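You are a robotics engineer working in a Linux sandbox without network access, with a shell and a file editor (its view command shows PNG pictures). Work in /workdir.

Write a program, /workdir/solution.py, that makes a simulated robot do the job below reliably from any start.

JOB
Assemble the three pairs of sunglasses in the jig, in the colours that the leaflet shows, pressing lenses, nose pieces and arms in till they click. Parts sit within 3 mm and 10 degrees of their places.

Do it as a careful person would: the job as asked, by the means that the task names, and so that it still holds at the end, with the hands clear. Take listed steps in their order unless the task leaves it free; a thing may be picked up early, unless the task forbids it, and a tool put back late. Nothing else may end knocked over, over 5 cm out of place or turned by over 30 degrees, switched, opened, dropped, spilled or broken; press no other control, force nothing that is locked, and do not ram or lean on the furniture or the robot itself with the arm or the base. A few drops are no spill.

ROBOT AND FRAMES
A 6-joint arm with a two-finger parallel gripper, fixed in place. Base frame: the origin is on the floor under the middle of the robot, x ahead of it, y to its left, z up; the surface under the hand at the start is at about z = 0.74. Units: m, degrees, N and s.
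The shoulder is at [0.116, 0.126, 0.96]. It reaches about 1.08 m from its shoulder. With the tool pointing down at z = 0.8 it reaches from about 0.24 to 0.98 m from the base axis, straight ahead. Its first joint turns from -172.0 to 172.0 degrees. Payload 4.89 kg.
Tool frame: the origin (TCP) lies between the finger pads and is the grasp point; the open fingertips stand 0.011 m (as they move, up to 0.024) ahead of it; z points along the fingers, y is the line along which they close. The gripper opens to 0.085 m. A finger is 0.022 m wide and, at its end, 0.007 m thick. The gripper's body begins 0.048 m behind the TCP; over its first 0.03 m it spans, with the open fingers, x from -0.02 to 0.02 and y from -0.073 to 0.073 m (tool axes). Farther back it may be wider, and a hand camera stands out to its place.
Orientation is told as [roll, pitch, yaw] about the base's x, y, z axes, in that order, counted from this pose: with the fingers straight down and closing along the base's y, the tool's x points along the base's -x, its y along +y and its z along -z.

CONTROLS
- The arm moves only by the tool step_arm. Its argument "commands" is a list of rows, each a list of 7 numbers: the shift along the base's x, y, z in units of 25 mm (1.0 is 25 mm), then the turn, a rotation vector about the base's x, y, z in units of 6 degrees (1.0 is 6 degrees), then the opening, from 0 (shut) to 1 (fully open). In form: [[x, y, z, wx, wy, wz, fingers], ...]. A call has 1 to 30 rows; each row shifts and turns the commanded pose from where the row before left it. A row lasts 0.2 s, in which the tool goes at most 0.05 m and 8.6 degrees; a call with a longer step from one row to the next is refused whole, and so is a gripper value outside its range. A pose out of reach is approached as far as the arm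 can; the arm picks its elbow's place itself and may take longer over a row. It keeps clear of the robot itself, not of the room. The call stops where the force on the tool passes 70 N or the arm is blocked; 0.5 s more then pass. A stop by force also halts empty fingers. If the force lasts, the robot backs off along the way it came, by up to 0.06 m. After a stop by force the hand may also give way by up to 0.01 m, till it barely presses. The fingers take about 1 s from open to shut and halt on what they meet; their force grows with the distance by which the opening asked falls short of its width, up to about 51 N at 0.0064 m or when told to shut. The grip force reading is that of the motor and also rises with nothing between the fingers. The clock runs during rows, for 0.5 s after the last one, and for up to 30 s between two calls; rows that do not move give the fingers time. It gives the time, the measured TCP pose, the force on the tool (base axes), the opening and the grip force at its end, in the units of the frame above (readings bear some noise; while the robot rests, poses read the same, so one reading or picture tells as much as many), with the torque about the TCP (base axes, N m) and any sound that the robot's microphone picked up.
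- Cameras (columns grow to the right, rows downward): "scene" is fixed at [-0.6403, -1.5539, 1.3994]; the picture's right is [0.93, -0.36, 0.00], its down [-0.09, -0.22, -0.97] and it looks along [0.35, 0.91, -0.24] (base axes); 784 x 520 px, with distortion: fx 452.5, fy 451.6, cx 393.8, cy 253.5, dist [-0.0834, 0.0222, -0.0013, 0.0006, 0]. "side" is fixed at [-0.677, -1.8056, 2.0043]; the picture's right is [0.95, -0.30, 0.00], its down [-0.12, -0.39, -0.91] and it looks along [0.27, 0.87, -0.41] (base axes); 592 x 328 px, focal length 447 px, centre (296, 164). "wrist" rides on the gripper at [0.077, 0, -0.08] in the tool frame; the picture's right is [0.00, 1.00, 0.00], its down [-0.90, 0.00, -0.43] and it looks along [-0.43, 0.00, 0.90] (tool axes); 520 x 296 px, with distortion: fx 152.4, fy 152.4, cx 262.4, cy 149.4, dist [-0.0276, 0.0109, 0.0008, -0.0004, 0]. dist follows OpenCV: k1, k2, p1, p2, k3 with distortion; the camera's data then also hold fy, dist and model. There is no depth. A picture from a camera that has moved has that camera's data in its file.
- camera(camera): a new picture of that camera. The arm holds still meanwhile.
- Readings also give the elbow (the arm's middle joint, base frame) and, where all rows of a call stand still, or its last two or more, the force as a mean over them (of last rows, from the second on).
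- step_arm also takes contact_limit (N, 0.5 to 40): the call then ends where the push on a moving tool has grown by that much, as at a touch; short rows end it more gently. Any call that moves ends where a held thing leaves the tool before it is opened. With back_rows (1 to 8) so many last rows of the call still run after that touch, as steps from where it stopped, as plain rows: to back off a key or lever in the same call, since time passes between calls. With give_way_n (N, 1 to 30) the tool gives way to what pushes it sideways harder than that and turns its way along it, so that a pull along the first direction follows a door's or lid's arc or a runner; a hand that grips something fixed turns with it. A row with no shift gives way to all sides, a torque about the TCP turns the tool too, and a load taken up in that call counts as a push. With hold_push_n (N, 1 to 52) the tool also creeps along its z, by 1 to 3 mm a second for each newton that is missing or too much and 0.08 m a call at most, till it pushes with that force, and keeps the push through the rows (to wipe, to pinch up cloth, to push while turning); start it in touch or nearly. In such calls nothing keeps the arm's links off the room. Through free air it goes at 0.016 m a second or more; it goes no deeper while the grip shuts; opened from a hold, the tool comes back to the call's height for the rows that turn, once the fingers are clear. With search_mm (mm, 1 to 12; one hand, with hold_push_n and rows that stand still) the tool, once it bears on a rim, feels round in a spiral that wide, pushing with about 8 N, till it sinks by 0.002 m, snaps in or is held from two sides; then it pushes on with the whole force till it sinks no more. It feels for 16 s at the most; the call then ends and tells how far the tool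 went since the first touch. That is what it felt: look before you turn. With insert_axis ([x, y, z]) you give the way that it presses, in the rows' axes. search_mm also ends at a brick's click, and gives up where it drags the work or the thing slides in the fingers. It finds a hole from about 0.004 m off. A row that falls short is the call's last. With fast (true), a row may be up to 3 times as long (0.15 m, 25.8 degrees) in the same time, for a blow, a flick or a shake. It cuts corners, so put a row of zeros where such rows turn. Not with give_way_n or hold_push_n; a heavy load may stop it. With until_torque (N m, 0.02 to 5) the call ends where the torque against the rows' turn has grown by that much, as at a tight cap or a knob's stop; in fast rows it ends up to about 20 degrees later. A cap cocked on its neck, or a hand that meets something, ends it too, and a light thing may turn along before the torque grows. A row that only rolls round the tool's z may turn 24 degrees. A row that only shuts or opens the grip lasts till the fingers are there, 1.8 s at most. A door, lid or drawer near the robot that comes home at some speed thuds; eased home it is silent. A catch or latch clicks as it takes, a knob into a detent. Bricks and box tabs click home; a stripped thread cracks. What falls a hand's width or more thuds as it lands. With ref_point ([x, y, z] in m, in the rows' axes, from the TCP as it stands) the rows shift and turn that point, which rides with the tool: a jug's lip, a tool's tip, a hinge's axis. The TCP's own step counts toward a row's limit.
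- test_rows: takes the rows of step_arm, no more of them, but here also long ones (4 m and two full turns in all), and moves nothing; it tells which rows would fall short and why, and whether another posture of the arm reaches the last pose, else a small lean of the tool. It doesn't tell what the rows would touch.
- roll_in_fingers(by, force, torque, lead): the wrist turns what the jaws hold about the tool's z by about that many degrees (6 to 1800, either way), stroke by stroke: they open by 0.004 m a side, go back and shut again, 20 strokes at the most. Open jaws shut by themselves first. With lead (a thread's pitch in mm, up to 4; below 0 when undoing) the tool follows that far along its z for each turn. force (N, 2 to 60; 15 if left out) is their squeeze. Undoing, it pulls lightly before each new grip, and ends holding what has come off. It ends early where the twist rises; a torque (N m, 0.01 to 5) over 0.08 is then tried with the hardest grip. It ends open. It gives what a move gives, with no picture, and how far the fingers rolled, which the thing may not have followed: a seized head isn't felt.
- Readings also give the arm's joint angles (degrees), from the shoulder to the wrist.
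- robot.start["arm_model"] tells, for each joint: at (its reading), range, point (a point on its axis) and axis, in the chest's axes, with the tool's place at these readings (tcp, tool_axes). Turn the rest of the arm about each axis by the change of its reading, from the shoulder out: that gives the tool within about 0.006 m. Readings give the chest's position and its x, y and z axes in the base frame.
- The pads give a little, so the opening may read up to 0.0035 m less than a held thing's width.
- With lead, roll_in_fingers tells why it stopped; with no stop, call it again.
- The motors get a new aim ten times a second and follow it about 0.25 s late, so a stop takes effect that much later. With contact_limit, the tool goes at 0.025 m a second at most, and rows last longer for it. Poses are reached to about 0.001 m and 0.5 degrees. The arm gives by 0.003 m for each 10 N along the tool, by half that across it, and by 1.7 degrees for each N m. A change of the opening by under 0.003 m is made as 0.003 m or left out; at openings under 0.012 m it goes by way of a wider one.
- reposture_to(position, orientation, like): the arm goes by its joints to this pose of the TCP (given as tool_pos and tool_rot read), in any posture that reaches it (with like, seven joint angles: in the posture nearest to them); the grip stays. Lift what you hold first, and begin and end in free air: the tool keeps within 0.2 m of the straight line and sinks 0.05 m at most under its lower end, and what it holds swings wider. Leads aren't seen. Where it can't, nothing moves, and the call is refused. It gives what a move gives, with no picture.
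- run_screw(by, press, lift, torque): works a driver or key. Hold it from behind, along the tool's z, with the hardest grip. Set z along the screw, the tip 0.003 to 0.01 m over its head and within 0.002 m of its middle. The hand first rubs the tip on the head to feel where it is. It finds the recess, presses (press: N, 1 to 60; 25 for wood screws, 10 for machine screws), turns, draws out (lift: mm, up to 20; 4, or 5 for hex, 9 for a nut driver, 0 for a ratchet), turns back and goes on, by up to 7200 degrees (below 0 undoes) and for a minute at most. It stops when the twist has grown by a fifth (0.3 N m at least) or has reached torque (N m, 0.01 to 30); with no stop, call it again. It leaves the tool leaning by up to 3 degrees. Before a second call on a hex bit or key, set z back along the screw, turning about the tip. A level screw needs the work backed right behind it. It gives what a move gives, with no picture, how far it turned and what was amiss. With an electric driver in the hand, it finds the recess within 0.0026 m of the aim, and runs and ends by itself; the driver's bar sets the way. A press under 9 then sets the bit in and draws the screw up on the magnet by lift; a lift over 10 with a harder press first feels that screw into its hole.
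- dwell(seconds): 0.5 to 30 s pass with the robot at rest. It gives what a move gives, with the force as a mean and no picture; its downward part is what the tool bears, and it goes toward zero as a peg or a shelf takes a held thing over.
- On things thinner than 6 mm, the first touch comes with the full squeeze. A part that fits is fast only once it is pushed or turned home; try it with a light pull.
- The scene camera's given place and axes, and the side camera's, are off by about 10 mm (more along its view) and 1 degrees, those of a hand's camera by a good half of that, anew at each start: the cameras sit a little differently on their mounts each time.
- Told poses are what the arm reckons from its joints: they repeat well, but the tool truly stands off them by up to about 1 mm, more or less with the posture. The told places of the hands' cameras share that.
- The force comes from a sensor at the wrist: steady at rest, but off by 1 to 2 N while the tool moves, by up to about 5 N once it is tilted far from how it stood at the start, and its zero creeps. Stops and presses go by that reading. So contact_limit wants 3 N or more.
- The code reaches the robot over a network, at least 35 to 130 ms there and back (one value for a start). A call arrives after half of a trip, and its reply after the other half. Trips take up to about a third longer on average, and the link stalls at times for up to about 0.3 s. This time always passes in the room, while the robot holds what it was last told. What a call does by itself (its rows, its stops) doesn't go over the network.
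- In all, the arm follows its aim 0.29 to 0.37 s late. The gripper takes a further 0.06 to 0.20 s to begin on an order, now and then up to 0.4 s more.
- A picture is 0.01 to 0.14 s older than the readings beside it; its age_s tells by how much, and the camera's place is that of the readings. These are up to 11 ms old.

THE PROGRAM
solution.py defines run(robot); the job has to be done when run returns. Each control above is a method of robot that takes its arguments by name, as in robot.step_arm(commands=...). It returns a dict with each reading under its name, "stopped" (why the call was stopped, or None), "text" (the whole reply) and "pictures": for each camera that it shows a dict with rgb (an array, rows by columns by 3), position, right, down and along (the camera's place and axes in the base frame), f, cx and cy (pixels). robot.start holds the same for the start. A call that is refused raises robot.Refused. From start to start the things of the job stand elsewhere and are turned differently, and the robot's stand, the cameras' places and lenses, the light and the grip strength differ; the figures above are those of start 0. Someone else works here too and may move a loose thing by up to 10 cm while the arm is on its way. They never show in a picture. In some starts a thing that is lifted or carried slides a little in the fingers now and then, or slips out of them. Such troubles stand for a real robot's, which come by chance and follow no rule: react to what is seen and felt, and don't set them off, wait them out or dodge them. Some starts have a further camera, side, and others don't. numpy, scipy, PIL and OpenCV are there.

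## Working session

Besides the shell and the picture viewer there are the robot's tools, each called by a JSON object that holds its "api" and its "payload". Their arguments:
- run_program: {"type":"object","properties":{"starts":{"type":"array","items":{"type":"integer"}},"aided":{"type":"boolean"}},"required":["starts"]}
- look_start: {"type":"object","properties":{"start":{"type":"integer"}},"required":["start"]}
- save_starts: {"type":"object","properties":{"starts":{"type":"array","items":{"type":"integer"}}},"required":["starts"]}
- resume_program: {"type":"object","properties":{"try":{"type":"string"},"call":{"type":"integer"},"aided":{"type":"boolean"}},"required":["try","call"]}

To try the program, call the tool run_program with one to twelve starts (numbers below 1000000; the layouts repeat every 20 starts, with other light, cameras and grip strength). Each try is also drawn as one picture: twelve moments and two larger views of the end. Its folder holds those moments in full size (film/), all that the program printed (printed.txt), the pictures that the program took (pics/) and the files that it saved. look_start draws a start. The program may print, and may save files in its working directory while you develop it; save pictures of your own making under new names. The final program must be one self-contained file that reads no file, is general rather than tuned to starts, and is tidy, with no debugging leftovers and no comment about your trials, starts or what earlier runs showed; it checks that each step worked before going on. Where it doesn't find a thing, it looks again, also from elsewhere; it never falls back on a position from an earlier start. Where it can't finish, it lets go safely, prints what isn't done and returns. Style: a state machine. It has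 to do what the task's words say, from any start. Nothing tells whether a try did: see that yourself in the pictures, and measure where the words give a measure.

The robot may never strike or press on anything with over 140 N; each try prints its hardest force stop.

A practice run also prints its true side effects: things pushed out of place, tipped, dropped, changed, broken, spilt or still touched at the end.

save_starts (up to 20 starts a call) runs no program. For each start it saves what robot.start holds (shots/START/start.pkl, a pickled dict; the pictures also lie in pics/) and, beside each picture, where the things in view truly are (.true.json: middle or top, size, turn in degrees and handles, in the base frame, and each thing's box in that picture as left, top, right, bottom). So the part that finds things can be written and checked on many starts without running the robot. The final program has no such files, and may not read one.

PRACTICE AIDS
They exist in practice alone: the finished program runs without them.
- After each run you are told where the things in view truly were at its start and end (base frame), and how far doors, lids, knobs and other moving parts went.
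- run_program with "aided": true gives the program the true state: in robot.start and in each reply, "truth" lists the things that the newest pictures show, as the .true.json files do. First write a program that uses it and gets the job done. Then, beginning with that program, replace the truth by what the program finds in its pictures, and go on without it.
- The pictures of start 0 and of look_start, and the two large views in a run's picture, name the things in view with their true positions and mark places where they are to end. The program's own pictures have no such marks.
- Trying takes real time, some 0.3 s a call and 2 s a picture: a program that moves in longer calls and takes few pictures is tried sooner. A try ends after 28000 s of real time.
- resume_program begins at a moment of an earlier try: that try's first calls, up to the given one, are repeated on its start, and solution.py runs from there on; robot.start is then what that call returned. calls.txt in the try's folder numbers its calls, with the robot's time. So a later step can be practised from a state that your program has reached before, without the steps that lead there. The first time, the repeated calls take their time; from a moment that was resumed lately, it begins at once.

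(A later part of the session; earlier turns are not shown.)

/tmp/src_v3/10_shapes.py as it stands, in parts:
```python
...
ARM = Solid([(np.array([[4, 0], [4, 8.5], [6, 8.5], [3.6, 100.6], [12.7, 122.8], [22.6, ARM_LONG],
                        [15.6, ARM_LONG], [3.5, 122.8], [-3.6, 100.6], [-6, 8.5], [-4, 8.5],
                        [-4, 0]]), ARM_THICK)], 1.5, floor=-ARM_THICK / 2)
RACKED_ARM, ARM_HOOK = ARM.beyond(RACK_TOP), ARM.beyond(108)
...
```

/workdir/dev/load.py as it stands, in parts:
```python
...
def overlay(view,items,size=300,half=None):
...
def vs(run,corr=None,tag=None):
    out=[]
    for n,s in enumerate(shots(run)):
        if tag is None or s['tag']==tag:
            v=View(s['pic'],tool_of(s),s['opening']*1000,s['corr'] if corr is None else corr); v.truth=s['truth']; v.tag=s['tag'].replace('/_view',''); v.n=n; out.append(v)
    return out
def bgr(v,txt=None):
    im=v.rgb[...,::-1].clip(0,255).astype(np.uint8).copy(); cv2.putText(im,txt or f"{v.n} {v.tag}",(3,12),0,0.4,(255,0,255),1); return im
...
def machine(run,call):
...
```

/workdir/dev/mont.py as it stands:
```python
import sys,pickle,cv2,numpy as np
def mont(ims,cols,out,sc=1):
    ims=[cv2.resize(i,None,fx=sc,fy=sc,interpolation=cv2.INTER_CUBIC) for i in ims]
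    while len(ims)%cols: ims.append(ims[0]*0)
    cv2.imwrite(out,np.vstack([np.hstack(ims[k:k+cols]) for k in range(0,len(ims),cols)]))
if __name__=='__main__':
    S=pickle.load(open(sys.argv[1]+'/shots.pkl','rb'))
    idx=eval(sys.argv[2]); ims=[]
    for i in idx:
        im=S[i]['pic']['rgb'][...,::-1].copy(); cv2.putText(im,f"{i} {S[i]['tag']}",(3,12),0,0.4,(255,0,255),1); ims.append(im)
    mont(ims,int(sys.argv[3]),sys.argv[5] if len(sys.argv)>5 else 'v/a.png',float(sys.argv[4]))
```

{"api": "run_program", "payload": {"starts": [72,124,125,126,127,128,129,131,132,133,134,136]}}

```text
start 72: the program ran to its end; ended at 1319 s after 905 calls; force stops 0; side effects: none; picture: runs/053_start72/film.png
truly, at the start (base frame, m): black frame middle [0.744, 0.279, 0.747], turned 94.0 degrees; red frame middle [0.613, 0.208, 0.747], turned -54.0 degrees; white frame middle [0.905, 0.173, 0.747], turned -161.0 degrees; green lens middle [0.61, -0.317, 0.763], turned -93.0 degrees; green lens middle [0.7, -0.388, 0.763], turned -90.0 degrees; brown lens middle [0.617, -0.394, 0.763], turned -94.0 degrees; brown lens middle [0.785, -0.323, 0.763], turned -90.0 degrees; blue lens middle [0.7, -0.323, 0.763], turned -90.0 degrees; blue lens middle [0.778, -0.399, 0.763], turned -86.0 degrees; nose piece middle [0.619, 0.018, 0.745], turned -92.0 degrees; nose piece middle [0.721, 0.025, 0.745], turned -152.0 degrees; black arm middle [0.76, -0.511, 0.814], turned 0.0 degrees; black arm middle [0.64, -0.511, 0.814], turned 0.0 degrees; red arm middle [0.6, -0.511, 0.814], turned 0.0 degrees; red arm middle [0.72, -0.511, 0.814], turned 0.0 degrees; white arm middle [0.68, -0.511, 0.814], turned 0.0 degrees
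truly, at the end (base frame, m): black frame middle [0.789, -0.121, 0.757], turned -90.0 degrees; red frame middle [0.705, -0.121, 0.757], turned -91.0 degrees; white frame middle [0.619, -0.121, 0.757], turned -90.0 degrees; green lens middle [0.789, -0.087, 0.754], turned -89.0 degrees; green lens middle [0.789, -0.155, 0.754], turned -89.0 degrees; brown lens middle [0.705, -0.087, 0.754], turned -91.0 degrees; brown lens middle [0.704, -0.155, 0.754], turned -92.0 degrees; blue lens middle [0.619, -0.087, 0.754], turned -90.0 degrees; blue lens middle [0.619, -0.155, 0.754], turned -89.0 degrees; nose piece middle [0.622, -0.121, 0.76], turned -89.0 degrees; nose piece middle [0.708, -0.121, 0.76], turned -91.0 degrees; nose piece middle [0.792, -0.121, 0.76], turned -90.0 degrees; black arm middle [0.789, -0.188, 0.823], turned -89.0 degrees; black arm middle [0.789, -0.054, 0.823], turned -90.0 degrees; red arm middle [0.706, -0.054, 0.823], turned -91.0 degrees; red arm middle [0.704, -0.188, 0.823], turned -89.0 degrees
All three pairs are assembled.

start 124: the program ran to its end; ended at 1361 s after 913 calls; force stops 0; side effects: none; picture: runs/053_start124/film.png
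truly, at the start (base frame, m): black frame middle [0.597, 0.203, 0.747], turned -89.0 degrees; red frame middle [0.503, 0.426, 0.747], turned -90.0 degrees; white frame middle [0.677, 0.093, 0.747], turned -87.0 degrees; green lens middle [0.544, -0.268, 0.756], turned -95.0 degrees; green lens middle [0.6, -0.337, 0.763], turned -90.0 degrees; brown lens middle [0.512, -0.337, 0.763], turned -83.0 degrees; brown lens middle [0.69, -0.265, 0.763], turned -92.0 degrees; blue lens middle [0.603, -0.264, 0.763], turned -83.0 degrees; blue lens middle [0.69, -0.344, 0.763], turned -86.0 degrees; nose piece middle [0.411, -0.047, 0.745], turned -59.0 degrees; nose piece middle [0.412, 0.282, 0.745], turned -100.0 degrees; nose piece middle [0.493, 0.228, 0.745], turned 33.0 degrees; black arm middle [0.66, -0.461, 0.814], turned 0.0 degrees; black arm middle [0.54, -0.461, 0.814], turned 0.0 degrees; red arm middle [0.5, -0.461, 0.814], turned 0.0 degrees; red arm middle [0.62, -0.461, 0.814], turned 0.0 degrees
truly, at the end (base frame, m): black frame middle [0.69, -0.07, 0.757], turned -89.0 degrees; red frame middle [0.604, -0.07, 0.757], turned -90.0 degrees; white frame middle [0.52, -0.07, 0.757], turned -90.0 degrees; green lens middle [0.69, -0.104, 0.754], turned -87.0 degrees; green lens middle [0.689, -0.036, 0.754], turned -90.0 degrees; brown lens middle [0.605, -0.104, 0.754], turned -90.0 degrees; brown lens middle [0.604, -0.036, 0.754], turned -90.0 degrees; blue lens middle [0.519, -0.104, 0.754], turned -89.0 degrees; blue lens middle [0.52, -0.036, 0.754], turned -91.0 degrees; nose piece middle [0.693, -0.07, 0.76], turned -89.0 degrees; nose piece middle [0.522, -0.07, 0.76], turned -90.0 degrees; nose piece middle [0.607, -0.071, 0.76], turned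 -89.0 degrees; black arm middle [0.691, -0.137, 0.823], turned -89.0 degrees; black arm middle [0.689, -0.003, 0.823], turned -89.0 degrees; red arm middle [0.604, -0.004, 0.823], turned -89.0 degrees; red arm middle [0.605, -0.137, 0.823], turned -89.0 degrees
All three pairs are assembled.

start 125: the program ran to its end; ended at 1681 s after 1120 calls; force stops 0; side effects: none; picture: runs/053_start125/film.png
truly, at the start (base frame, m): black frame middle [0.683, 0.015, 0.747], turned 19.0 degrees; red frame middle [0.518, 0.094, 0.747], turned -84.0 degrees; white frame middle [0.663, 0.339, 0.747], turned -137.0 degrees; green lens middle [0.612, -0.321, 0.763], turned -92.0 degrees; green lens middle [0.705, -0.395, 0.763], turned -86.0 degrees; brown lens middle [0.647, -0.395, 0.749], turned -98.0 degrees; brown lens middle [0.792, -0.311, 0.762], turned -82.0 degrees; blue lens middle [0.696, -0.314, 0.763], turned -87.0 degrees; blue lens middle [0.781, -0.392, 0.763], turned -98.0 degrees; nose piece middle [0.725, 0.183, 0.745], turned -45.0 degrees; nose piece middle [0.714, 0.137, 0.745], turned -130.0 degrees; nose piece middle [0.821, -0.001, 0.745], turned -43.0 degrees; black arm middle [0.76, -0.511, 0.814], turned 0.0 degrees; black arm middle [0.64, -0.511, 0.814], turned 0.0 degrees; red arm middle [0.6, -0.511, 0.814], turned 0.0 degrees; red arm middle [0.72, -0.511, 0.814], turned 0.0 degrees
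truly, at the end (base frame, m): black frame middle [0.79, -0.121, 0.757], turned -90.0 degrees; red frame middle [0.705, -0.12, 0.757], turned -89.0 degrees; white frame middle [0.62, -0.121, 0.757], turned -90.0 degrees; green lens middle [0.789, -0.155, 0.754], turned -91.0 degrees; green lens middle [0.79, -0.087, 0.754], turned -89.0 degrees; brown lens middle [0.705, -0.086, 0.754], turned -88.0 degrees; brown lens middle [0.706, -0.154, 0.754], turned -88.0 degrees; blue lens middle [0.62, -0.087, 0.754], turned -90.0 degrees; blue lens middle [0.62, -0.155, 0.754], turned -91.0 degrees; nose piece middle [0.708, -0.121, 0.76], turned -86.0 degrees; nose piece middle [0.623, -0.12, 0.76], turned -91.0 degrees; nose piece middle [0.793, -0.121, 0.76], turned -91.0 degrees; black arm middle [0.789, -0.187, 0.823], turned -90.0 degrees; black arm middle [0.79, -0.054, 0.823], turned -90.0 degrees; red arm middle [0.704, -0.053, 0.823], turned -90.0 degrees; red arm middle [0.706, -0.187, 0.823], turned -89.0 degrees
271s align white frame of pair 1: a move was stopped: stopped in row 5: the held thing left the tool; th
1183s set_in red arm of pair 2: it doesn't go into its seat
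1297s gauge white arm of pair 1: a move was stopped: stopped in row 14: the held thing left the tool; t
1357s pick white arm of pair 1: the fingers missed it
All three pairs are assembled.

start 126: the program ran to its end; ended at 1364 s after 840 calls; force stops 0; side effects: none; picture: runs/053_start126/film.png
truly, at the start (base frame, m): black frame middle [0.655, 0.101, 0.747], turned -124.0 degrees; red frame middle [0.511, 0.16, 0.747], turned 112.0 degrees; white frame middle [0.719, 0.293, 0.747], turned 77.0 degrees; green lens middle [0.543, -0.314, 0.756], turned -85.0 degrees; green lens middle [0.607, -0.399, 0.763], turned -100.0 degrees; brown lens middle [0.515, -0.388, 0.763], turned -90.0 degrees; brown lens middle [0.685, -0.313, 0.763], turned -98.0 degrees; blue lens middle [0.6, -0.323, 0.763], turned -90.0 degrees; blue lens middle [0.686, -0.391, 0.763], turned -87.0 degrees; nose piece middle [0.65, 0.263, 0.745], turned -170.0 degrees; nose piece middle [0.581, 0.268, 0.745], turned 55.0 degrees; black arm middle [0.66, -0.511, 0.814], turned 0.0 degrees; black arm middle [0.54, -0.511, 0.814], turned 0.0 degrees; red arm middle [0.5, -0.511, 0.814], turned 0.0 degrees; red arm middle [0.62, -0.511, 0.814], turned 0.0 degrees; white arm middle [0.58, -0.511, 0.814], turned 0.0 degrees
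truly, at the end (base frame, m): black frame middle [0.69, -0.121, 0.757], turned -90.0 degrees; red frame middle [0.605, -0.12, 0.757], turned -90.0 degrees; white frame middle [0.519, -0.12, 0.757], turned -90.0 degrees; green lens middle [0.69, -0.087, 0.754], turned -90.0 degrees; green lens middle [0.69, -0.155, 0.754], turned -89.0 degrees; brown lens middle [0.605, -0.154, 0.754], turned -91.0 degrees; brown lens middle [0.605, -0.086, 0.754], turned -92.0 degrees; blue lens middle [0.52, -0.154, 0.754], turned -89.0 degrees; blue lens middle [0.519, -0.086, 0.754], turned -89.0 degrees; nose piece middle [0.693, -0.121, 0.76], turned -89.0 degrees; nose piece middle [0.608, -0.12, 0.76], turned -90.0 degrees; nose piece middle [0.522, -0.12, 0.76], turned -90.0 degrees; black arm middle [0.69, -0.188, 0.823], turned -89.0 degrees; black arm middle [0.69, -0.054, 0.823], turned -89.0 degrees; red arm middle [0.605, -0.053, 0.823], turned -89.0 degrees; red arm middle [0.605, -0.187, 0.823], turned -90.0 degrees
All three pairs are assembled.

start 127: the program ran to its end; ended at 1535 s after 981 calls; force stops 0; side effects: none; picture: runs/053_start127/film.png
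truly, at the start (base frame, m): black frame middle [0.877, -0.033, 0.747], turned -101.0 degrees; red frame middle [0.571, 0.501, 0.747], turned -176.0 degrees; white frame middle [0.834, 0.217, 0.747], turned -9.0 degrees; green lens middle [0.596, -0.21, 0.749], turned -91.0 degrees; green lens middle [0.649, -0.293, 0.763], turned -102.0 degrees; brown lens middle [0.572, -0.282, 0.763], turned -106.0 degrees; brown lens middle [0.713, -0.215, 0.758], turned -89.0 degrees; blue lens middle [0.65, -0.222, 0.763], turned -90.0 degrees; blue lens middle [0.735, -0.288, 0.763], turned -90.0 degrees; nose piece middle [0.644, 0.143, 0.745], turned 55.0 degrees; nose piece middle [0.558, 0.246, 0.745], turned -16.0 degrees; nose piece middle [0.755, 0.32, 0.745], turned 56.0 degrees; black arm middle [0.71, -0.411, 0.814], turned 0.0 degrees; black arm middle [0.59, -0.411, 0.814], turned 0.0 degrees; red arm middle [0.55, -0.411, 0.814], turned 0.0 degrees; red arm middle [0.67, -0.411, 0.814], turned 0.0 degrees
truly, at the end (base frame, m): black frame middle [0.74, -0.02, 0.757], turned -90.0 degrees; red frame middle [0.655, -0.02, 0.757], turned -91.0 degrees; white frame middle [0.57, -0.02, 0.757], turned -90.0 degrees; green lens middle [0.739, -0.054, 0.754], turned -90.0 degrees; green lens middle [0.74, 0.014, 0.754], turned -88.0 degrees; brown lens middle [0.655, 0.014, 0.754], turned -89.0 degrees; brown lens middle [0.654, -0.054, 0.754], turned -90.0 degrees; blue lens middle [0.57, -0.054, 0.754], turned -90.0 degrees; blue lens middle [0.57, 0.014, 0.754], turned -88.0 degrees; nose piece middle [0.743, -0.02, 0.76], turned -90.0 degrees; nose piece middle [0.658, -0.02, 0.76], turned -90.0 degrees; nose piece middle [0.573, -0.02, 0.76], turned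 -89.0 degrees; black arm middle [0.739, -0.087, 0.823], turned -90.0 degrees; black arm middle [0.74, 0.047, 0.823], turned -90.0 degrees; red arm middle [0.655, 0.047, 0.823], turned -90.0 degrees; red arm middle [0.654, -0.087, 0.823], turned -89.0 degrees
1076s review nose piece of pair 1: it doesn't lie in its seat
All three pairs are assembled.

start 128: the program ran to its end; ended at 1453 s after 928 calls; force stops 2, the hardest at 70 N; side effects: none; picture: runs/053_start128/film.png
truly, at the start (base frame, m): black frame middle [0.496, 0.307, 0.747], turned 87.0 degrees; red frame middle [0.438, 0.006, 0.747], turned 66.0 degrees; white frame middle [0.739, 0.17, 0.747], turned -171.0 degrees; green lens middle [0.515, -0.223, 0.763], turned -90.0 degrees; green lens middle [0.62, -0.298, 0.758], turned -93.0 degrees; brown lens middle [0.507, -0.299, 0.763], turned -90.0 degrees; brown lens middle [0.685, -0.223, 0.763], turned -90.0 degrees; blue lens middle [0.572, -0.217, 0.757], turned -81.0 degrees; blue lens middle [0.695, -0.297, 0.762], turned -97.0 degrees; nose piece middle [0.755, 0.309, 0.745], turned -171.0 degrees; nose piece middle [0.581, 0.342, 0.745], turned 77.0 degrees; nose piece middle [0.608, 0.165, 0.745], turned -176.0 degrees; black arm middle [0.66, -0.411, 0.814], turned 0.0 degrees; black arm middle [0.54, -0.411, 0.814], turned 0.0 degrees; red arm middle [0.5, -0.411, 0.814], turned 0.0 degrees; red arm middle [0.62, -0.411, 0.814], turned 0.0 degrees
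truly, at the end (base frame, m): black frame middle [0.69, -0.021, 0.757], turned -90.0 degrees; red frame middle [0.605, -0.02, 0.757], turned -90.0 degrees; white frame middle [0.519, -0.021, 0.757], turned -90.0 degrees; green lens middle [0.69, 0.013, 0.754], turned -89.0 degrees; green lens middle [0.69, -0.055, 0.754], turned -89.0 degrees; brown lens middle [0.605, -0.054, 0.754], turned -88.0 degrees; brown lens middle [0.605, 0.014, 0.754], turned -90.0 degrees; blue lens middle [0.519, 0.013, 0.754], turned -90.0 degrees; blue lens middle [0.52, -0.055, 0.754], turned -91.0 degrees; nose piece middle [0.522, -0.021, 0.76], turned -90.0 degrees; nose piece middle [0.608, -0.02, 0.76], turned -91.0 degrees; nose piece middle [0.693, -0.021, 0.76], turned -90.0 degrees; black arm middle [0.69, -0.088, 0.823], turned -90.0 degrees; black arm middle [0.69, 0.046, 0.823], turned -90.0 degrees; red arm middle [0.605, 0.046, 0.823], turned -90.0 degrees; red arm middle [0.604, -0.087, 0.823], turned -90.0 degrees
All three pairs are assembled.

start 129: the program ran to its end; ended at 2067 s after 1575 calls; force stops 0; side effects: ws red arm1 is still touched; picture: runs/053_start129/film.png
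truly, at the start (base frame, m): black frame middle [0.583, -0.102, 0.747], turned -106.0 degrees; red frame middle [0.757, 0.082, 0.747], turned -71.0 degrees; white frame middle [0.704, 0.303, 0.747], turned -169.0 degrees; green lens middle [0.666, -0.315, 0.763], turned -100.0 degrees; green lens middle [0.75, -0.388, 0.763], turned -90.0 degrees; brown lens middle [0.671, -0.392, 0.763], turned -84.0 degrees; brown lens middle [0.835, -0.323, 0.763], turned -90.0 degrees; blue lens middle [0.75, -0.323, 0.763], turned -90.0 degrees; blue lens middle [0.835, -0.388, 0.763], turned -90.0 degrees; nose piece middle [0.662, 0.015, 0.745], turned 64.0 degrees; nose piece middle [0.621, 0.155, 0.745], turned 158.0 degrees; nose piece middle [0.79, 0.241, 0.745], turned -77.0 degrees; black arm middle [0.81, -0.511, 0.814], turned 0.0 degrees; black arm middle [0.69, -0.511, 0.814], turned 0.0 degrees; red arm middle [0.65, -0.511, 0.814], turned 0.0 degrees; red arm middle [0.77, -0.511, 0.814], turned 0.0 degrees
truly, at the end (base frame, m): black frame middle [0.839, -0.12, 0.757], turned -90.0 degrees; red frame middle [0.755, -0.12, 0.757], turned -89.0 degrees; white frame middle [0.67, -0.12, 0.757], turned -91.0 degrees; green lens middle [0.839, -0.086, 0.754], turned -90.0 degrees; green lens middle [0.839, -0.154, 0.754], turned -89.0 degrees; brown lens middle [0.754, -0.086, 0.754], turned -86.0 degrees; brown lens middle [0.756, -0.154, 0.754], turned -87.0 degrees; blue lens middle [0.67, -0.086, 0.754], turned -89.0 degrees; blue lens middle [0.67, -0.154, 0.754], turned -91.0 degrees; nose piece middle [0.842, -0.12, 0.76], turned -90.0 degrees; nose piece middle [0.758, -0.12, 0.76], turned -88.0 degrees; nose piece middle [0.673, -0.121, 0.76],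 turned -91.0 degrees; black arm middle [0.81, -0.511, 0.814], turned 0.0 degrees; black arm middle [0.839, -0.053, 0.823], turned -90.0 degrees; red arm middle [0.753, -0.054, 0.824], turned -88.0 degrees; red arm middle [0.748, -0.187, 0.823], turned -89.0 degrees
1278s set_in red arm of pair 2: it didn't click
1317s set_in red arm of pair 2: it didn't click
1353s set_in red arm of pair 2: it didn't click
1392s set_in red arm of pair 2: it didn't click
1427s set_in red arm of pair 2: it didn't click
1438s gauge red arm of pair 2: its end was not felt
1447s gauge red arm of pair 2: its end was not felt
1485s set_in red arm of pair 2: it didn't click
1522s set_in red arm of pair 2: it didn't click
1565s set_in red arm of pair 2: it didn't click
1609s set_in red arm of pair 2: it didn't click
1647s set_in red arm of pair 2: it didn't click
1697s set_in red arm of pair 2: it didn't click
1745s set_in red arm of pair 2: it didn't click
1786s set_in red arm of pair 2: it didn't click
1829s set_in red arm of pair 2: it didn't click
1919s set_in red arm of pair 2: it didn't click
1963s set_in red arm of pair 2: it didn't click
2003s set_in red arm of pair 2: it didn't click
2066s set_in red arm of pair 2: it didn't click

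start 131: the program ran to its end; ended at 1433 s after 895 calls; force stops 0; side effects: none; picture: runs/053_start131/film.png
truly, at the start (base frame, m): black frame middle [0.563, 0.101, 0.747], turned 165.0 degrees; red frame middle [0.552, 0.269, 0.747], turned -53.0 degrees; white frame middle [0.737, -0.027, 0.747], turned -161.0 degrees; green lens middle [0.515, -0.373, 0.763], turned -90.0 degrees; green lens middle [0.6, -0.437, 0.763], turned -90.0 degrees; brown lens middle [0.511, -0.444, 0.763], turned -93.0 degrees; brown lens middle [0.68, -0.362, 0.763], turned -84.0 degrees; blue lens middle [0.619, -0.361, 0.758], turned -85.0 degrees; blue lens middle [0.678, -0.445, 0.763], turned -91.0 degrees; nose piece middle [0.492, 0.021, 0.745], turned 149.0 degrees; nose piece middle [0.422, -0.099, 0.745], turned 65.0 degrees; black arm middle [0.66, -0.561, 0.814], turned 0.0 degrees; black arm middle [0.54, -0.561, 0.814], turned 0.0 degrees; red arm middle [0.5, -0.561, 0.814], turned 0.0 degrees; red arm middle [0.62, -0.561, 0.814], turned 0.0 degrees; white arm middle [0.58, -0.561, 0.814], turned 0.0 degrees
truly, at the end (base frame, m): black frame middle [0.69, -0.171, 0.757], turned -90.0 degrees; red frame middle [0.604, -0.17, 0.757], turned -90.0 degrees; white frame middle [0.52, -0.169, 0.757], turned -90.0 degrees; green lens middle [0.69, -0.137, 0.754], turned -90.0 degrees; green lens middle [0.69, -0.205, 0.754], turned -89.0 degrees; brown lens middle [0.604, -0.204, 0.754], turned -90.0 degrees; brown lens middle [0.605, -0.136, 0.754], turned -89.0 degrees; blue lens middle [0.52, -0.203, 0.754], turned -90.0 degrees; blue lens middle [0.52, -0.135, 0.754], turned -90.0 degrees; nose piece middle [0.693, -0.171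, 0.76], turned -91.0 degrees; nose piece middle [0.523, -0.169, 0.76], turned -90.0 degrees; nose piece middle [0.607, -0.17, 0.76], turned -90.0 degrees; black arm middle [0.69, -0.237, 0.823], turned -90.0 degrees; black arm middle [0.69, -0.104, 0.823], turned -90.0 degrees; red arm middle [0.605, -0.103, 0.823], turned -90.0 degrees; red arm middle [0.604, -0.237, 0.823], turned -90.0 degrees
All three pairs are assembled.

start 132: the program ran to its end; ended at 1340 s after 863 calls; force stops 0; side effects: none; picture: runs/053_start132/film.png
truly, at the start (base frame, m): black frame middle [0.744, 0.279, 0.747], turned 94.0 degrees; red frame middle [0.613, 0.208, 0.747], turned -54.0 degrees; white frame middle [0.905, 0.173, 0.747], turned -161.0 degrees; green lens middle [0.61, -0.317, 0.763], turned -93.0 degrees; green lens middle [0.7, -0.388, 0.763], turned -90.0 degrees; brown lens middle [0.617, -0.394, 0.763], turned -94.0 degrees; brown lens middle [0.785, -0.323, 0.763], turned -90.0 degrees; blue lens middle [0.7, -0.323, 0.763], turned -90.0 degrees; blue lens middle [0.778, -0.399, 0.763], turned -86.0 degrees; nose piece middle [0.619, 0.018, 0.745], turned -92.0 degrees; nose piece middle [0.86, -0.094, 0.745], turned -88.0 degrees; nose piece middle [0.721, 0.025, 0.745], turned -152.0 degrees; black arm middle [0.76, -0.511, 0.814], turned 0.0 degrees; black arm middle [0.64, -0.511, 0.814], turned 0.0 degrees; red arm middle [0.6, -0.511, 0.814], turned 0.0 degrees; red arm middle [0.72, -0.511, 0.814], turned 0.0 degrees
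truly, at the end (base frame, m): black frame middle [0.79, -0.121, 0.757], turned -89.0 degrees; red frame middle [0.705, -0.121, 0.757], turned -89.0 degrees; white frame middle [0.619, -0.121, 0.757], turned -90.0 degrees; green lens middle [0.789, -0.087, 0.754], turned -89.0 degrees; green lens middle [0.791, -0.155, 0.754], turned -87.0 degrees; brown lens middle [0.704, -0.087, 0.754], turned -90.0 degrees; brown lens middle [0.705, -0.155, 0.754], turned -91.0 degrees; blue lens middle [0.619, -0.087, 0.754], turned -90.0 degrees; blue lens middle [0.619, -0.155, 0.754], turned -90.0 degrees; nose piece middle [0.622, -0.121, 0.76], turned -90.0 degrees; nose piece middle [0.793, -0.121, 0.76], turned -88.0 degrees; nose piece middle [0.708, -0.12, 0.76], turned -89.0 degrees; black arm middle [0.791, -0.188, 0.823], turned -89.0 degrees; black arm middle [0.789, -0.054, 0.823], turned -89.0 degrees; red arm middle [0.704, -0.054, 0.823], turned -89.0 degrees; red arm middle [0.706, -0.187, 0.823], turned -89.0 degrees
All three pairs are assembled.

start 133: the program ran to its end; ended at 1781 s after 1080 calls; force stops 1, the hardest at 70 N; side effects: none; picture: runs/053_start133/film.png
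truly, at the start (base frame, m): black frame middle [0.559, 0.198, 0.747], turned -172.0 degrees; red frame middle [0.519, -0.016, 0.747], turned 58.0 degrees; white frame middle [0.801, 0.153, 0.747], turned -20.0 degrees; green lens middle [0.565, -0.323, 0.763], turned -90.0 degrees; green lens middle [0.651, -0.394, 0.763], turned -92.0 degrees; brown lens middle [0.555, -0.397, 0.763], turned -87.0 degrees; brown lens middle [0.735, -0.322, 0.763], turned -90.0 degrees; blue lens middle [0.65, -0.322, 0.763], turned -90.0 degrees; blue lens middle [0.734, -0.401, 0.763], turned -90.0 degrees; nose piece middle [0.8, 0.297, 0.745], turned -92.0 degrees; nose piece middle [0.564, 0.353, 0.745], turned -101.0 degrees; nose piece middle [0.63, 0.293, 0.745], turned 157.0 degrees; black arm middle [0.71, -0.511, 0.814], turned 0.0 degrees; black arm middle [0.59, -0.511, 0.814], turned 0.0 degrees; red arm middle [0.55, -0.511, 0.814], turned 0.0 degrees; red arm middle [0.67, -0.511, 0.814], turned 0.0 degrees
truly, at the end (base frame, m): black frame middle [0.74, -0.12, 0.757], turned -89.0 degrees; red frame middle [0.655, -0.12, 0.757], turned -90.0 degrees; white frame middle [0.57, -0.121, 0.757], turned -90.0 degrees; green lens middle [0.739, -0.086, 0.754], turned -89.0 degrees; green lens middle [0.74, -0.154, 0.754], turned -87.0 degrees; brown lens middle [0.655, -0.154, 0.754], turned -90.0 degrees; brown lens middle [0.654, -0.086, 0.754], turned -90.0 degrees; blue lens middle [0.57, -0.087, 0.754], turned -87.0 degrees; blue lens middle [0.571, -0.155, 0.754], turned -87.0 degrees; nose piece middle [0.573, -0.121, 0.76], turned -88.0 degrees; nose piece middle [0.743, -0.12, 0.76], turned -87.0 degrees; nose piece middle [0.657, -0.12, 0.76], turned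 -89.0 degrees; black arm middle [0.74, -0.186, 0.823], turned -89.0 degrees; black arm middle [0.739, -0.053, 0.823], turned -89.0 degrees; red arm middle [0.654, -0.053, 0.823], turned -90.0 degrees; red arm middle [0.655, -0.187, 0.823], turned -89.0 degrees
1012s align nose piece of pair 3: it slipped out of the fingers
nose piece of pair 3: there is no room to grip it
nose piece of pair 2: there is no room to grip it
nose piece of pair 1: there is no room to grip it
nose piece of pair 3: there is no room to grip it
All three pairs are assembled.

start 134: the program ran to its end; ended at 1991 s after 1162 calls; force stops 2, the hardest at 70 N; side effects: none; picture: runs/053_start134/film.png
truly, at the start (base frame, m): black frame middle [0.586, 0.478, 0.747], turned -155.0 degrees; red frame middle [0.828, 0.28, 0.747], turned -18.0 degrees; white frame middle [0.593, 0.146, 0.747], turned 76.0 degrees; green lens middle [0.615, -0.223, 0.763], turned -90.0 degrees; green lens middle [0.675, -0.298, 0.757], turned -89.0 degrees; brown lens middle [0.615, -0.288, 0.763], turned -90.0 degrees; brown lens middle [0.779, -0.213, 0.763], turned -87.0 degrees; blue lens middle [0.695, -0.223, 0.763], turned -80.0 degrees; blue lens middle [0.753, -0.297, 0.749], turned -86.0 degrees; nose piece middle [0.543, 0.362, 0.745], turned 107.0 degrees; nose piece middle [0.513, 0.072, 0.745], turned 82.0 degrees; black arm middle [0.76, -0.411, 0.814], turned 0.0 degrees; black arm middle [0.64, -0.411, 0.814], turned 0.0 degrees; red arm middle [0.6, -0.411, 0.814], turned 0.0 degrees; red arm middle [0.72, -0.411, 0.814], turned 0.0 degrees; white arm middle [0.68, -0.411, 0.814], turned 0.0 degrees
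truly, at the end (base frame, m): black frame middle [0.79, -0.021, 0.757], turned -90.0 degrees; red frame middle [0.705, -0.021, 0.757], turned -90.0 degrees; white frame middle [0.62, -0.02, 0.757], turned -91.0 degrees; green lens middle [0.79, 0.013, 0.754], turned -90.0 degrees; green lens middle [0.79, -0.055, 0.754], turned -89.0 degrees; brown lens middle [0.705, 0.013, 0.754], turned -90.0 degrees; brown lens middle [0.705, -0.055, 0.754], turned -90.0 degrees; blue lens middle [0.619, -0.054, 0.754], turned -88.0 degrees; blue lens middle [0.62, 0.014, 0.754], turned -90.0 degrees; nose piece middle [0.793, -0.021, 0.76], turned -89.0 degrees; nose piece middle [0.623, -0.02, 0.76], turned -91.0 degrees; nose piece middle [0.708, -0.021, 0.76], turned -90.0 degrees; black arm middle [0.79, -0.087, 0.823], turned -90.0 degrees; black arm middle [0.79, 0.046, 0.823], turned -89.0 degrees; red arm middle [0.705, 0.046, 0.823], turned -89.0 degrees; red arm middle [0.705, -0.087, 0.823], turned -90.0 degrees
1089s align nose piece of pair 1: it slipped out of the fingers
1550s gauge black arm of pair 3: a move was stopped: stopped in row 10: the held thing left the tool; t
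1728s gauge black arm of pair 3: a move was stopped: stopped in row 5: the held thing left the tool; th
1806s pick black arm of pair 3: a move was stopped: stopped in row 4: the held thing left the tool; th
All three pairs are assembled.

start 136: the program ran to its end; ended at 1431 s after 916 calls; force stops 2, the hardest at 70 N; side effects: none; picture: runs/053_start136/film.png
truly, at the start (base frame, m): black frame middle [0.71, 0.105, 0.747], turned 92.0 degrees; red frame middle [0.629, 0.104, 0.747], turned -83.0 degrees; white frame middle [0.8, 0.279, 0.747], turned -131.0 degrees; green lens middle [0.615, -0.323, 0.763], turned -90.0 degrees; green lens middle [0.707, -0.395, 0.763], turned -77.0 degrees; brown lens middle [0.619, -0.397, 0.763], turned -90.0 degrees; brown lens middle [0.787, -0.319, 0.763], turned -95.0 degrees; blue lens middle [0.703, -0.312, 0.763], turned -97.0 degrees; blue lens middle [0.785, -0.39, 0.763], turned -94.0 degrees; nose piece middle [0.528, 0.104, 0.745], turned -63.0 degrees; nose piece middle [0.504, 0.178, 0.745], turned -31.0 degrees; nose piece middle [0.546, -0.1, 0.745], turned -117.0 degrees; black arm middle [0.76, -0.511, 0.814], turned 0.0 degrees; black arm middle [0.64, -0.511, 0.814], turned 0.0 degrees; red arm middle [0.6, -0.511, 0.814], turned 0.0 degrees; red arm middle [0.72, -0.511, 0.814], turned 0.0 degrees
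truly, at the end (base frame, m): black frame middle [0.79, -0.121, 0.757], turned -90.0 degrees; red frame middle [0.705, -0.121, 0.757], turned -90.0 degrees; white frame middle [0.62, -0.12, 0.757], turned -91.0 degrees; green lens middle [0.79, -0.087, 0.754], turned -92.0 degrees; green lens middle [0.79, -0.155, 0.754], turned -90.0 degrees; brown lens middle [0.705, -0.155, 0.754], turned -89.0 degrees; brown lens middle [0.705, -0.087, 0.754], turned -91.0 degrees; blue lens middle [0.62, -0.086, 0.754], turned -89.0 degrees; blue lens middle [0.619, -0.154, 0.754], turned -91.0 degrees; nose piece middle [0.623, -0.12, 0.76], turned -91.0 degrees; nose piece middle [0.793, -0.121, 0.76], turned -89.0 degrees; nose piece middle [0.708, -0.121, 0.76], turned -90.0 degrees; black arm middle [0.79, -0.188, 0.823], turned -90.0 degrees; black arm middle [0.79, -0.054, 0.823], turned -90.0 degrees; red arm middle [0.705, -0.054, 0.823], turned -89.0 degrees; red arm middle [0.705, -0.188, 0.823], turned -90.0 degrees
414s align white frame of pair 1: a move was stopped: stopped in row 9: the held thing left the tool; th
1262s pick black arm of pair 3: a move was stopped: stopped in row 4: the held thing left the tool; th
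All three pairs are assembled.
```

```bash
cd /workdir && n=$(grep -n "didn't click" runs/053_start129/log.txt | head -1 | cut -d: -f1); sed -n "$((n-62)),$((n+45))p" runs/053_start129/log.txt | cut -c1-190
```

```text
[1097s c722] check red arm of pair 2
[1097s c722] choose red arm of pair 2
[1097s c722] locate black arm of pair 3
   look #157 arm [ 689.  -509.9  813.2] 24 
      black [2.7 3.3 2.4] q0.69 [ 688.5 -499.9  745.2] y-168.7 t89.4 
[1104s c727] plan black arm of pair 3
   grip [  2. 119.   0.] y116.6 t90.0 4.0 17 0.0 True False take [ 689.5 -507.   864. ] y88.3 t2.5
[1104s c727] pick black arm of pair 3
   feel False [ 689.  -507.1  863.4] y88.1 t2.4 [-0.4  0.1 -0.1] miss [-159.4 -453.3   84.5]
   grip 0.0 -> 3.9 47.0N [ 689.2 -507.2  863.4] y88.1 t2.4 [ 1.  -0.1 -0.2]
[1124s c734] gauge black arm of pair 3
   feel True [ 682.  -245.3  857.4] y-0.4 t0.1 [-0.6  0.5  0.1] miss [-163.6 -192.5  -16. ]
   fit sight_held arm #158 q0.97 [ 684.7 -246.1  760. ] y-90.2 t0.5 d[-0.  -0.8  0. ] r[-0.4  0.  -0. ] 
   fit sight_held arm #158 q0.99 [ 684.5 -246.1  760. ] y-90.2 t0.4 d[-0.2  0.  -0. ] r[ 0.   0.1 -0. ] 
[1134s c739] align black arm of pair 3
   fit align frame #159 q0.68 [ 838.8 -119.4  750.7] y-90.2 t0.0 d[-1.   0.2  0. ] r[0. 0. 0.] 
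[1137s c742] set_in black arm of pair 3
   feel True [844.8 -52.4 873.8] y-0.4 t0.4 [-0.9 -0.4  0.3] miss [0.2 0.2 1.6]
   push (5, 12) None [845.  -52.2 873.8] y-0.4 t0.3 peak [-1.6 -0.9  5.8] miss [0.4 0.2 1.6] 
   !! heard: snap [845.1 -52.1 872.5] y-0.4 t0.2 [-1.9 -1.  14.1] 3.9
   push (54.0, 6) None [845.  -52.3 872.6] y-0.4 t0.3 peak [-1.9 -1.  14.1] miss [0.2 0.1 0.4] 
[1154s c756] check black arm of pair 3
[1154s c756] choose black arm of pair 3
[1154s c756] locate white arm of pair 1
   look #161 arm [ 729.2 -510.3  813.2] 24 
      white [10.6 10.2  8.9] q0.76 [ 728.9 -500.4  745.2] y-160.4 t89.4 
[1163s c761] plan white arm of pair 1
   grip [  2. 119.   0.] y116.6 t90.0 4.0 17 0.0 True False take [ 730.  -505.7  864.1] y88.4 t1.7
[1163s c761] pick white arm of pair 1
   feel False [ 730.3 -507.   864.1] y88.5 t1.6 [-0.8  0.3 -0.1] miss [  52.2 -453.2   85.3]
   grip 0.0 -> 3.9 46.8N [ 730.4 -506.9  864. ] y88.5 t1.6 [-0.5  0.1 -0.2]
[1183s c768] gauge white arm of pair 1
   feel True [ 680.8 -246.4  858. ] y-0.1 t0.1 [-0.2  0.2  0.5] miss [   6.1 -193.   -15.8]
   fit sight_held arm #162 q0.76 [ 684.4 -246.3  760.4] y-90.2 t0.3 d[0.  0.2 0. ] r[ 0.2 -0.   0. ] 
   fit sight_held arm #162 q0.96 [ 684.4 -246.3  760.4] y-90.2 t0.3 d[-0.  0. -0.] r[ 0.  0. -0.] 
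[1193s c773] align white arm of pair 1
   fit align frame #163 q0.88 [ 669.9 -120.3  750.6] y-90.4 t0.0 d[ 0.1 -1.6  0. ] r[ 0.   0.  -0.1] 
[1196s c776] set_in white arm of pair 1
   feel True [675.8 -53.6 879.6] y-0.1 t0.4 [-0.4  0.1  0.5] miss [ 0.6 -0.4  6.9]
   push (5, 12) None [675.6 -53.3 874.9] y-0.1 t0.4 peak [-0.2  0.6  6.5] miss [ 0.4 -0.1  2.2] 
   !! heard: snap [676.  -53.1 873. ] y-0.1 t0.4 [-1.7  0.4  9. ] 3.9
   push (54.0, 6) None [675.9 -53.2 873.9] y-0.1 t0.3 peak [-1.7  0.4  9. ] miss [0.7 0.2 1.2] 
[1217s c796] check white arm of pair 1
[1217s c796] choose white arm of pair 1
[1217s c796] locate red arm of pair 2
   look #165 arm [ 769.1 -510.8  813.2] 24 
      red [6.5 3.4 2.5] q0.72 [ 768.  -502.   745.2] y-27.7 t88.0 
[1225s c802] plan red arm of pair 2
   grip [  2. 119.   0.] y116.6 t90.0 4.0 17 0.0 True False take [ 773.2 -493.7  863.9] y83.4 t5.6
[1225s c802] pick red arm of pair 2
   feel False [ 773.1 -493.1  863.5] y83.4 t5.4 [-0.7  0.3  0. ] miss [  10.5 -309.    84.5]
   grip 0.0 -> 4.5 46.9N [ 772.9 -493.1  863.6] y83.5 t5.4 [-1.9  0.2 -0.2]
[1244s c808] gauge red arm of pair 2
   feel True [ 682.  -245.3  858.5] y0.1 t0.1 [ 0.6 -0.3  0.2] miss [-78.3 -59.3 -15.5]
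   fit sight_held arm #166 q0.86 [ 683.5 -245.1  759.9] y-90.0 t0.1 d[-0.   0.1  0. ] r[0. 0. 0.] 
   fit sight_held arm #166 q0.97 [ 684.1 -245.1  759.9] y-90.0 t0.3 d[0.6 0.  0. ] r[ 0.  -0.4 -0. ] 
[1254s c813] align red arm of pair 2
   fit align frame #167 q0.58 [ 754.4 -120.3  750.9] y-90.6 t0.0 d[-0.4 -1.2  0. ] r[ 0.   0.  -0.3] 
[1256s c816] set_in red arm of pair 2
   feel True [ 760.4 -186.3  874.5] y-0.4 t0.1 [-0.8  0.   0.5] miss [0.5 1.2 1. ]
   push (5, 12) None [ 760.4 -186.4  874.4] y-0.4 t0.1 peak [-1.2  0.   6.8] miss [0.5 1.1 0.9] 
   push (54.0, 6) None [ 759.9 -186.6  868.5] y-0.4 t0.3 peak [-0.8  0.2 36.8] miss [-0.2  0.3 -5. ] 
   SETBACK it didn't click
[1278s c837] recover red arm of pair 2
[1279s c838] gauge red arm of pair 2
   feel True [ 682.5 -245.7  852.4] y-0.4 t0.3 [-0.6  0.5  0.6] miss [-78.  -58.6 -21.1]
   fit sight_held arm #168 q0.94 [ 684.1 -245.9  760. ] y-90.5 t0.2 d[-0. -0.  0.] r[-0.  0.  0.] 
   fit sight_held arm #168 q0.97 [ 683.2 -245.9  760. ] y-90.5 t0.5 d[-0.9  0.  -0. ] r[ 0.   0.6 -0. ] 
[1289s c844] align red arm of pair 2
   fit align frame #169 q0.53 [ 755.3 -120.6  750.9] y-91.6 t0.0 d[ 0.5 -1.4  0. ] r[ 0.   0.  -1.3] 
[1291s c847] set_in red arm of pair 2
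   feel True [ 759.8 -187.6  873.9] y-1.4 t0.5 [-1.   0.5 -0.3] miss [-0.   0.2  6.5]
   push (5, 12) None [ 759.9 -187.7  868.7] y-1.4 t0.5 peak [-1.3  0.5  6. ] miss [0.1 0.1 1.3] 
   push (54.0, 6) None [ 759.7 -187.7  861.6] y-1.4 t0.6 peak [-1.7  0.7 38.9] miss [ 0.1 -0.1 -5.8] 
   SETBACK it didn't click
[1317s c873] recover red arm of pair 2
[1318s c874] gauge red arm of pair 2
   feel True [ 682.8 -246.2  845.5] y-0.1 t0.5 [-0.5 -0.1  0. ] miss [-77.  -58.3 -21.9]
   fit sight_held arm #170 q0.92 [ 684.5 -246.1  759.9] y-90.2 t0.1 d[-0.  -0.1 -0. ] r[-0.1  0.  -0. ] 
   fit sight_held arm #170 q0.97 [ 684.3 -246.1  759.9] y-90.2 t0.1 d[-0.2  0.  -0. ] r[ 0.   0.2 -0. ] 
[1328s c880] align red arm of pair 2
   fit align frame #171 q0.59 [ 754.6 -121.2  750.9] y-90.9 t0.0 d[-0.3 -2.1  0. ] r[ 0.   0.  -0.6] 
[1330s c883] set_in red arm of pair 2
   feel True [ 759.9 -188.2  862. ] y-0.9 t0.6 [-0.7  0.8 -0.2] miss [-0.   0.5  1.5]
   push (5, 12) None [ 759.7 -188.   861.7] y-0.9 t0.7 peak [-1.1  1.2  5.8] miss [-0.2  0.8  1.2] 
   push (54.0, 6) None [ 759.8 -187.9  850.3] y-0.9 t0.7 peak [-1.2  0.7 48. ] miss [ -0.1   0.9 -10.2] 
   SETBACK it didn't click
[1353s c905] recover red arm of pair 2
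[1354s c906] gauge red arm of pair 2
   feel True [ 682.8 -246.1  834.6] y-0.4 t0.6 [-0.1  0.2  0.2] miss [-77.1 -57.4 -25.9]
   fit sight_held arm #172 q0.90 [ 683.7 -245.5  759.9] y-90.5 t0.1 d[-0.  -0.1 -0. ] r[-0.1  0.  -0. ] 
   fit sight_held arm #172 q0.97 [ 683.4 -245.5  759.9] y-90.5 t0.2 d[-0.3  0.  -0. ] r[0.  0.3 0. ] 
[1365s c912] align red arm of pair 2
   fit align frame #173 q0.57 [ 754.8 -120.5  750.9] y-91.3 t0.0 d[-0.  -1.3  0. ] r[ 0.  0. -1.] 
[1367s c915] set_in red arm of pair 2
   feel True [ 759.6 -188.1  850.6] y-0.9 t0.9 [-0.5  0.5  0.5] miss [ 0.1 -0.4  1. ]
   push (5, 12) None [ 759.6 -188.   850.5] y-0.9 t0.9 peak [-1.3  0.5  6.6] miss [ 0.1 -0.3  0.9] 
   push (54.0, 6) None [ 759.5 -187.6  845. ] y-0.9 t1.3 peak [ 1.8  1.5 49.5] miss [ 0.7  0.1 -4.6] 
   SETBACK it didn't click
[1392s c939] recover red arm of pair 2
[1393s c940] gauge red arm of pair 2
   feel True [ 682.1 -245.9  828.9] y-0.3 t1.0 [-0.4  0.2 -0.6] miss [-77.2 -58.5 -20.7]
   fit sight_held arm #174 q0.83 [ 683.9 -246.1  760. ] y-90.4 t0.4 d[-0.  -0.1  0. ] r[-0.1  0.  -0. ] 
   fit sight_held arm #174 q0.97 [ 682.3 -246.1  760. ] y-90.4 t1.2 d[-1.6  0.  -0. ] r[ 0.   1.4 -0. ] 
[1402s c946] align red arm of pair 2
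   fit align frame #175 q0.58 [ 755.3 -120.3  750.9] y-91.7 t0.0 d[ 0.5 -1.1  0. ] r[ 0.   0.  -1.4] 
[1405s c949] set_in red arm of pair 2
   feel True [ 758.8 -187.3  845.1] y-1.3 t2.1 [-0.9  0.1  0.4] miss [-0.4  0.1  1.2]
```

```bash
cd /workdir && export OMP_NUM_THREADS=1 OPENBLAS_NUM_THREADS=1 PYTHONPATH=$PYTHONPATH:dev:. && cat > dev/t2.py <<'E'
from load import *
V=vs('053_start129')
A=machine('053_start129',802)
ims=[overlay(V[n],[(RACKED_ARM,A.part.pose)],400) for n in (164,165)]
A=machine('053_start129',816)
ims+= [overlay(V[166],[(ARM,V[166].tool@A.held)],400)]
top=np.hstack(ims)
low=np.hstack([cv2.resize(bgr(V[n]),(600,342),interpolation=cv2.INTER_CUBIC) for n in (166,167)])
cv2.imwrite('v/a.png',np.vstack([top,low]))
E
python dev/t2.py; grep -h -A1 "pick .* arm of" runs/053*/log.txt | grep -c feel;  grep -h -A3 "\] pick .* arm of" runs/0[345]*/log.txt | grep "grip 0.0" | awk '{print $4}' | sort -n | uniq -c | head -20; grep -n "red \[.*t8[0-9]" runs/053_start129/log.txt
```

```text
75
      9 0.0
     23 3.8
     25 3.9
    217 4.0
     83 4.1
      6 4.2
      2 4.3
      3 4.4
      2 4.5
      1 4.6
      5 8.0
      1 8.2
      1 8.4
      8 8.8
      1 8.9
      7 9.1
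     31 9.2
      1 9.3
     13 9.5
      8 9.6
7:      red [5.8 3.2 2.4] q0.95 [ 648.  -499.8  745.2] y-139.9 t88.7  
8:      red [7.6 4.  3.2] q0.87 [ 768.8 -500.7  745.2] y-165.6 t89.6  
367:      red [7.8 4.  3.2] q0.73 [ 648.8 -501.   745.2] y-168.7 t89.6 
430:      red [6.5 3.4 2.5] q0.72 [ 768.  -502.   745.2] y-27.7 t88.0 
```

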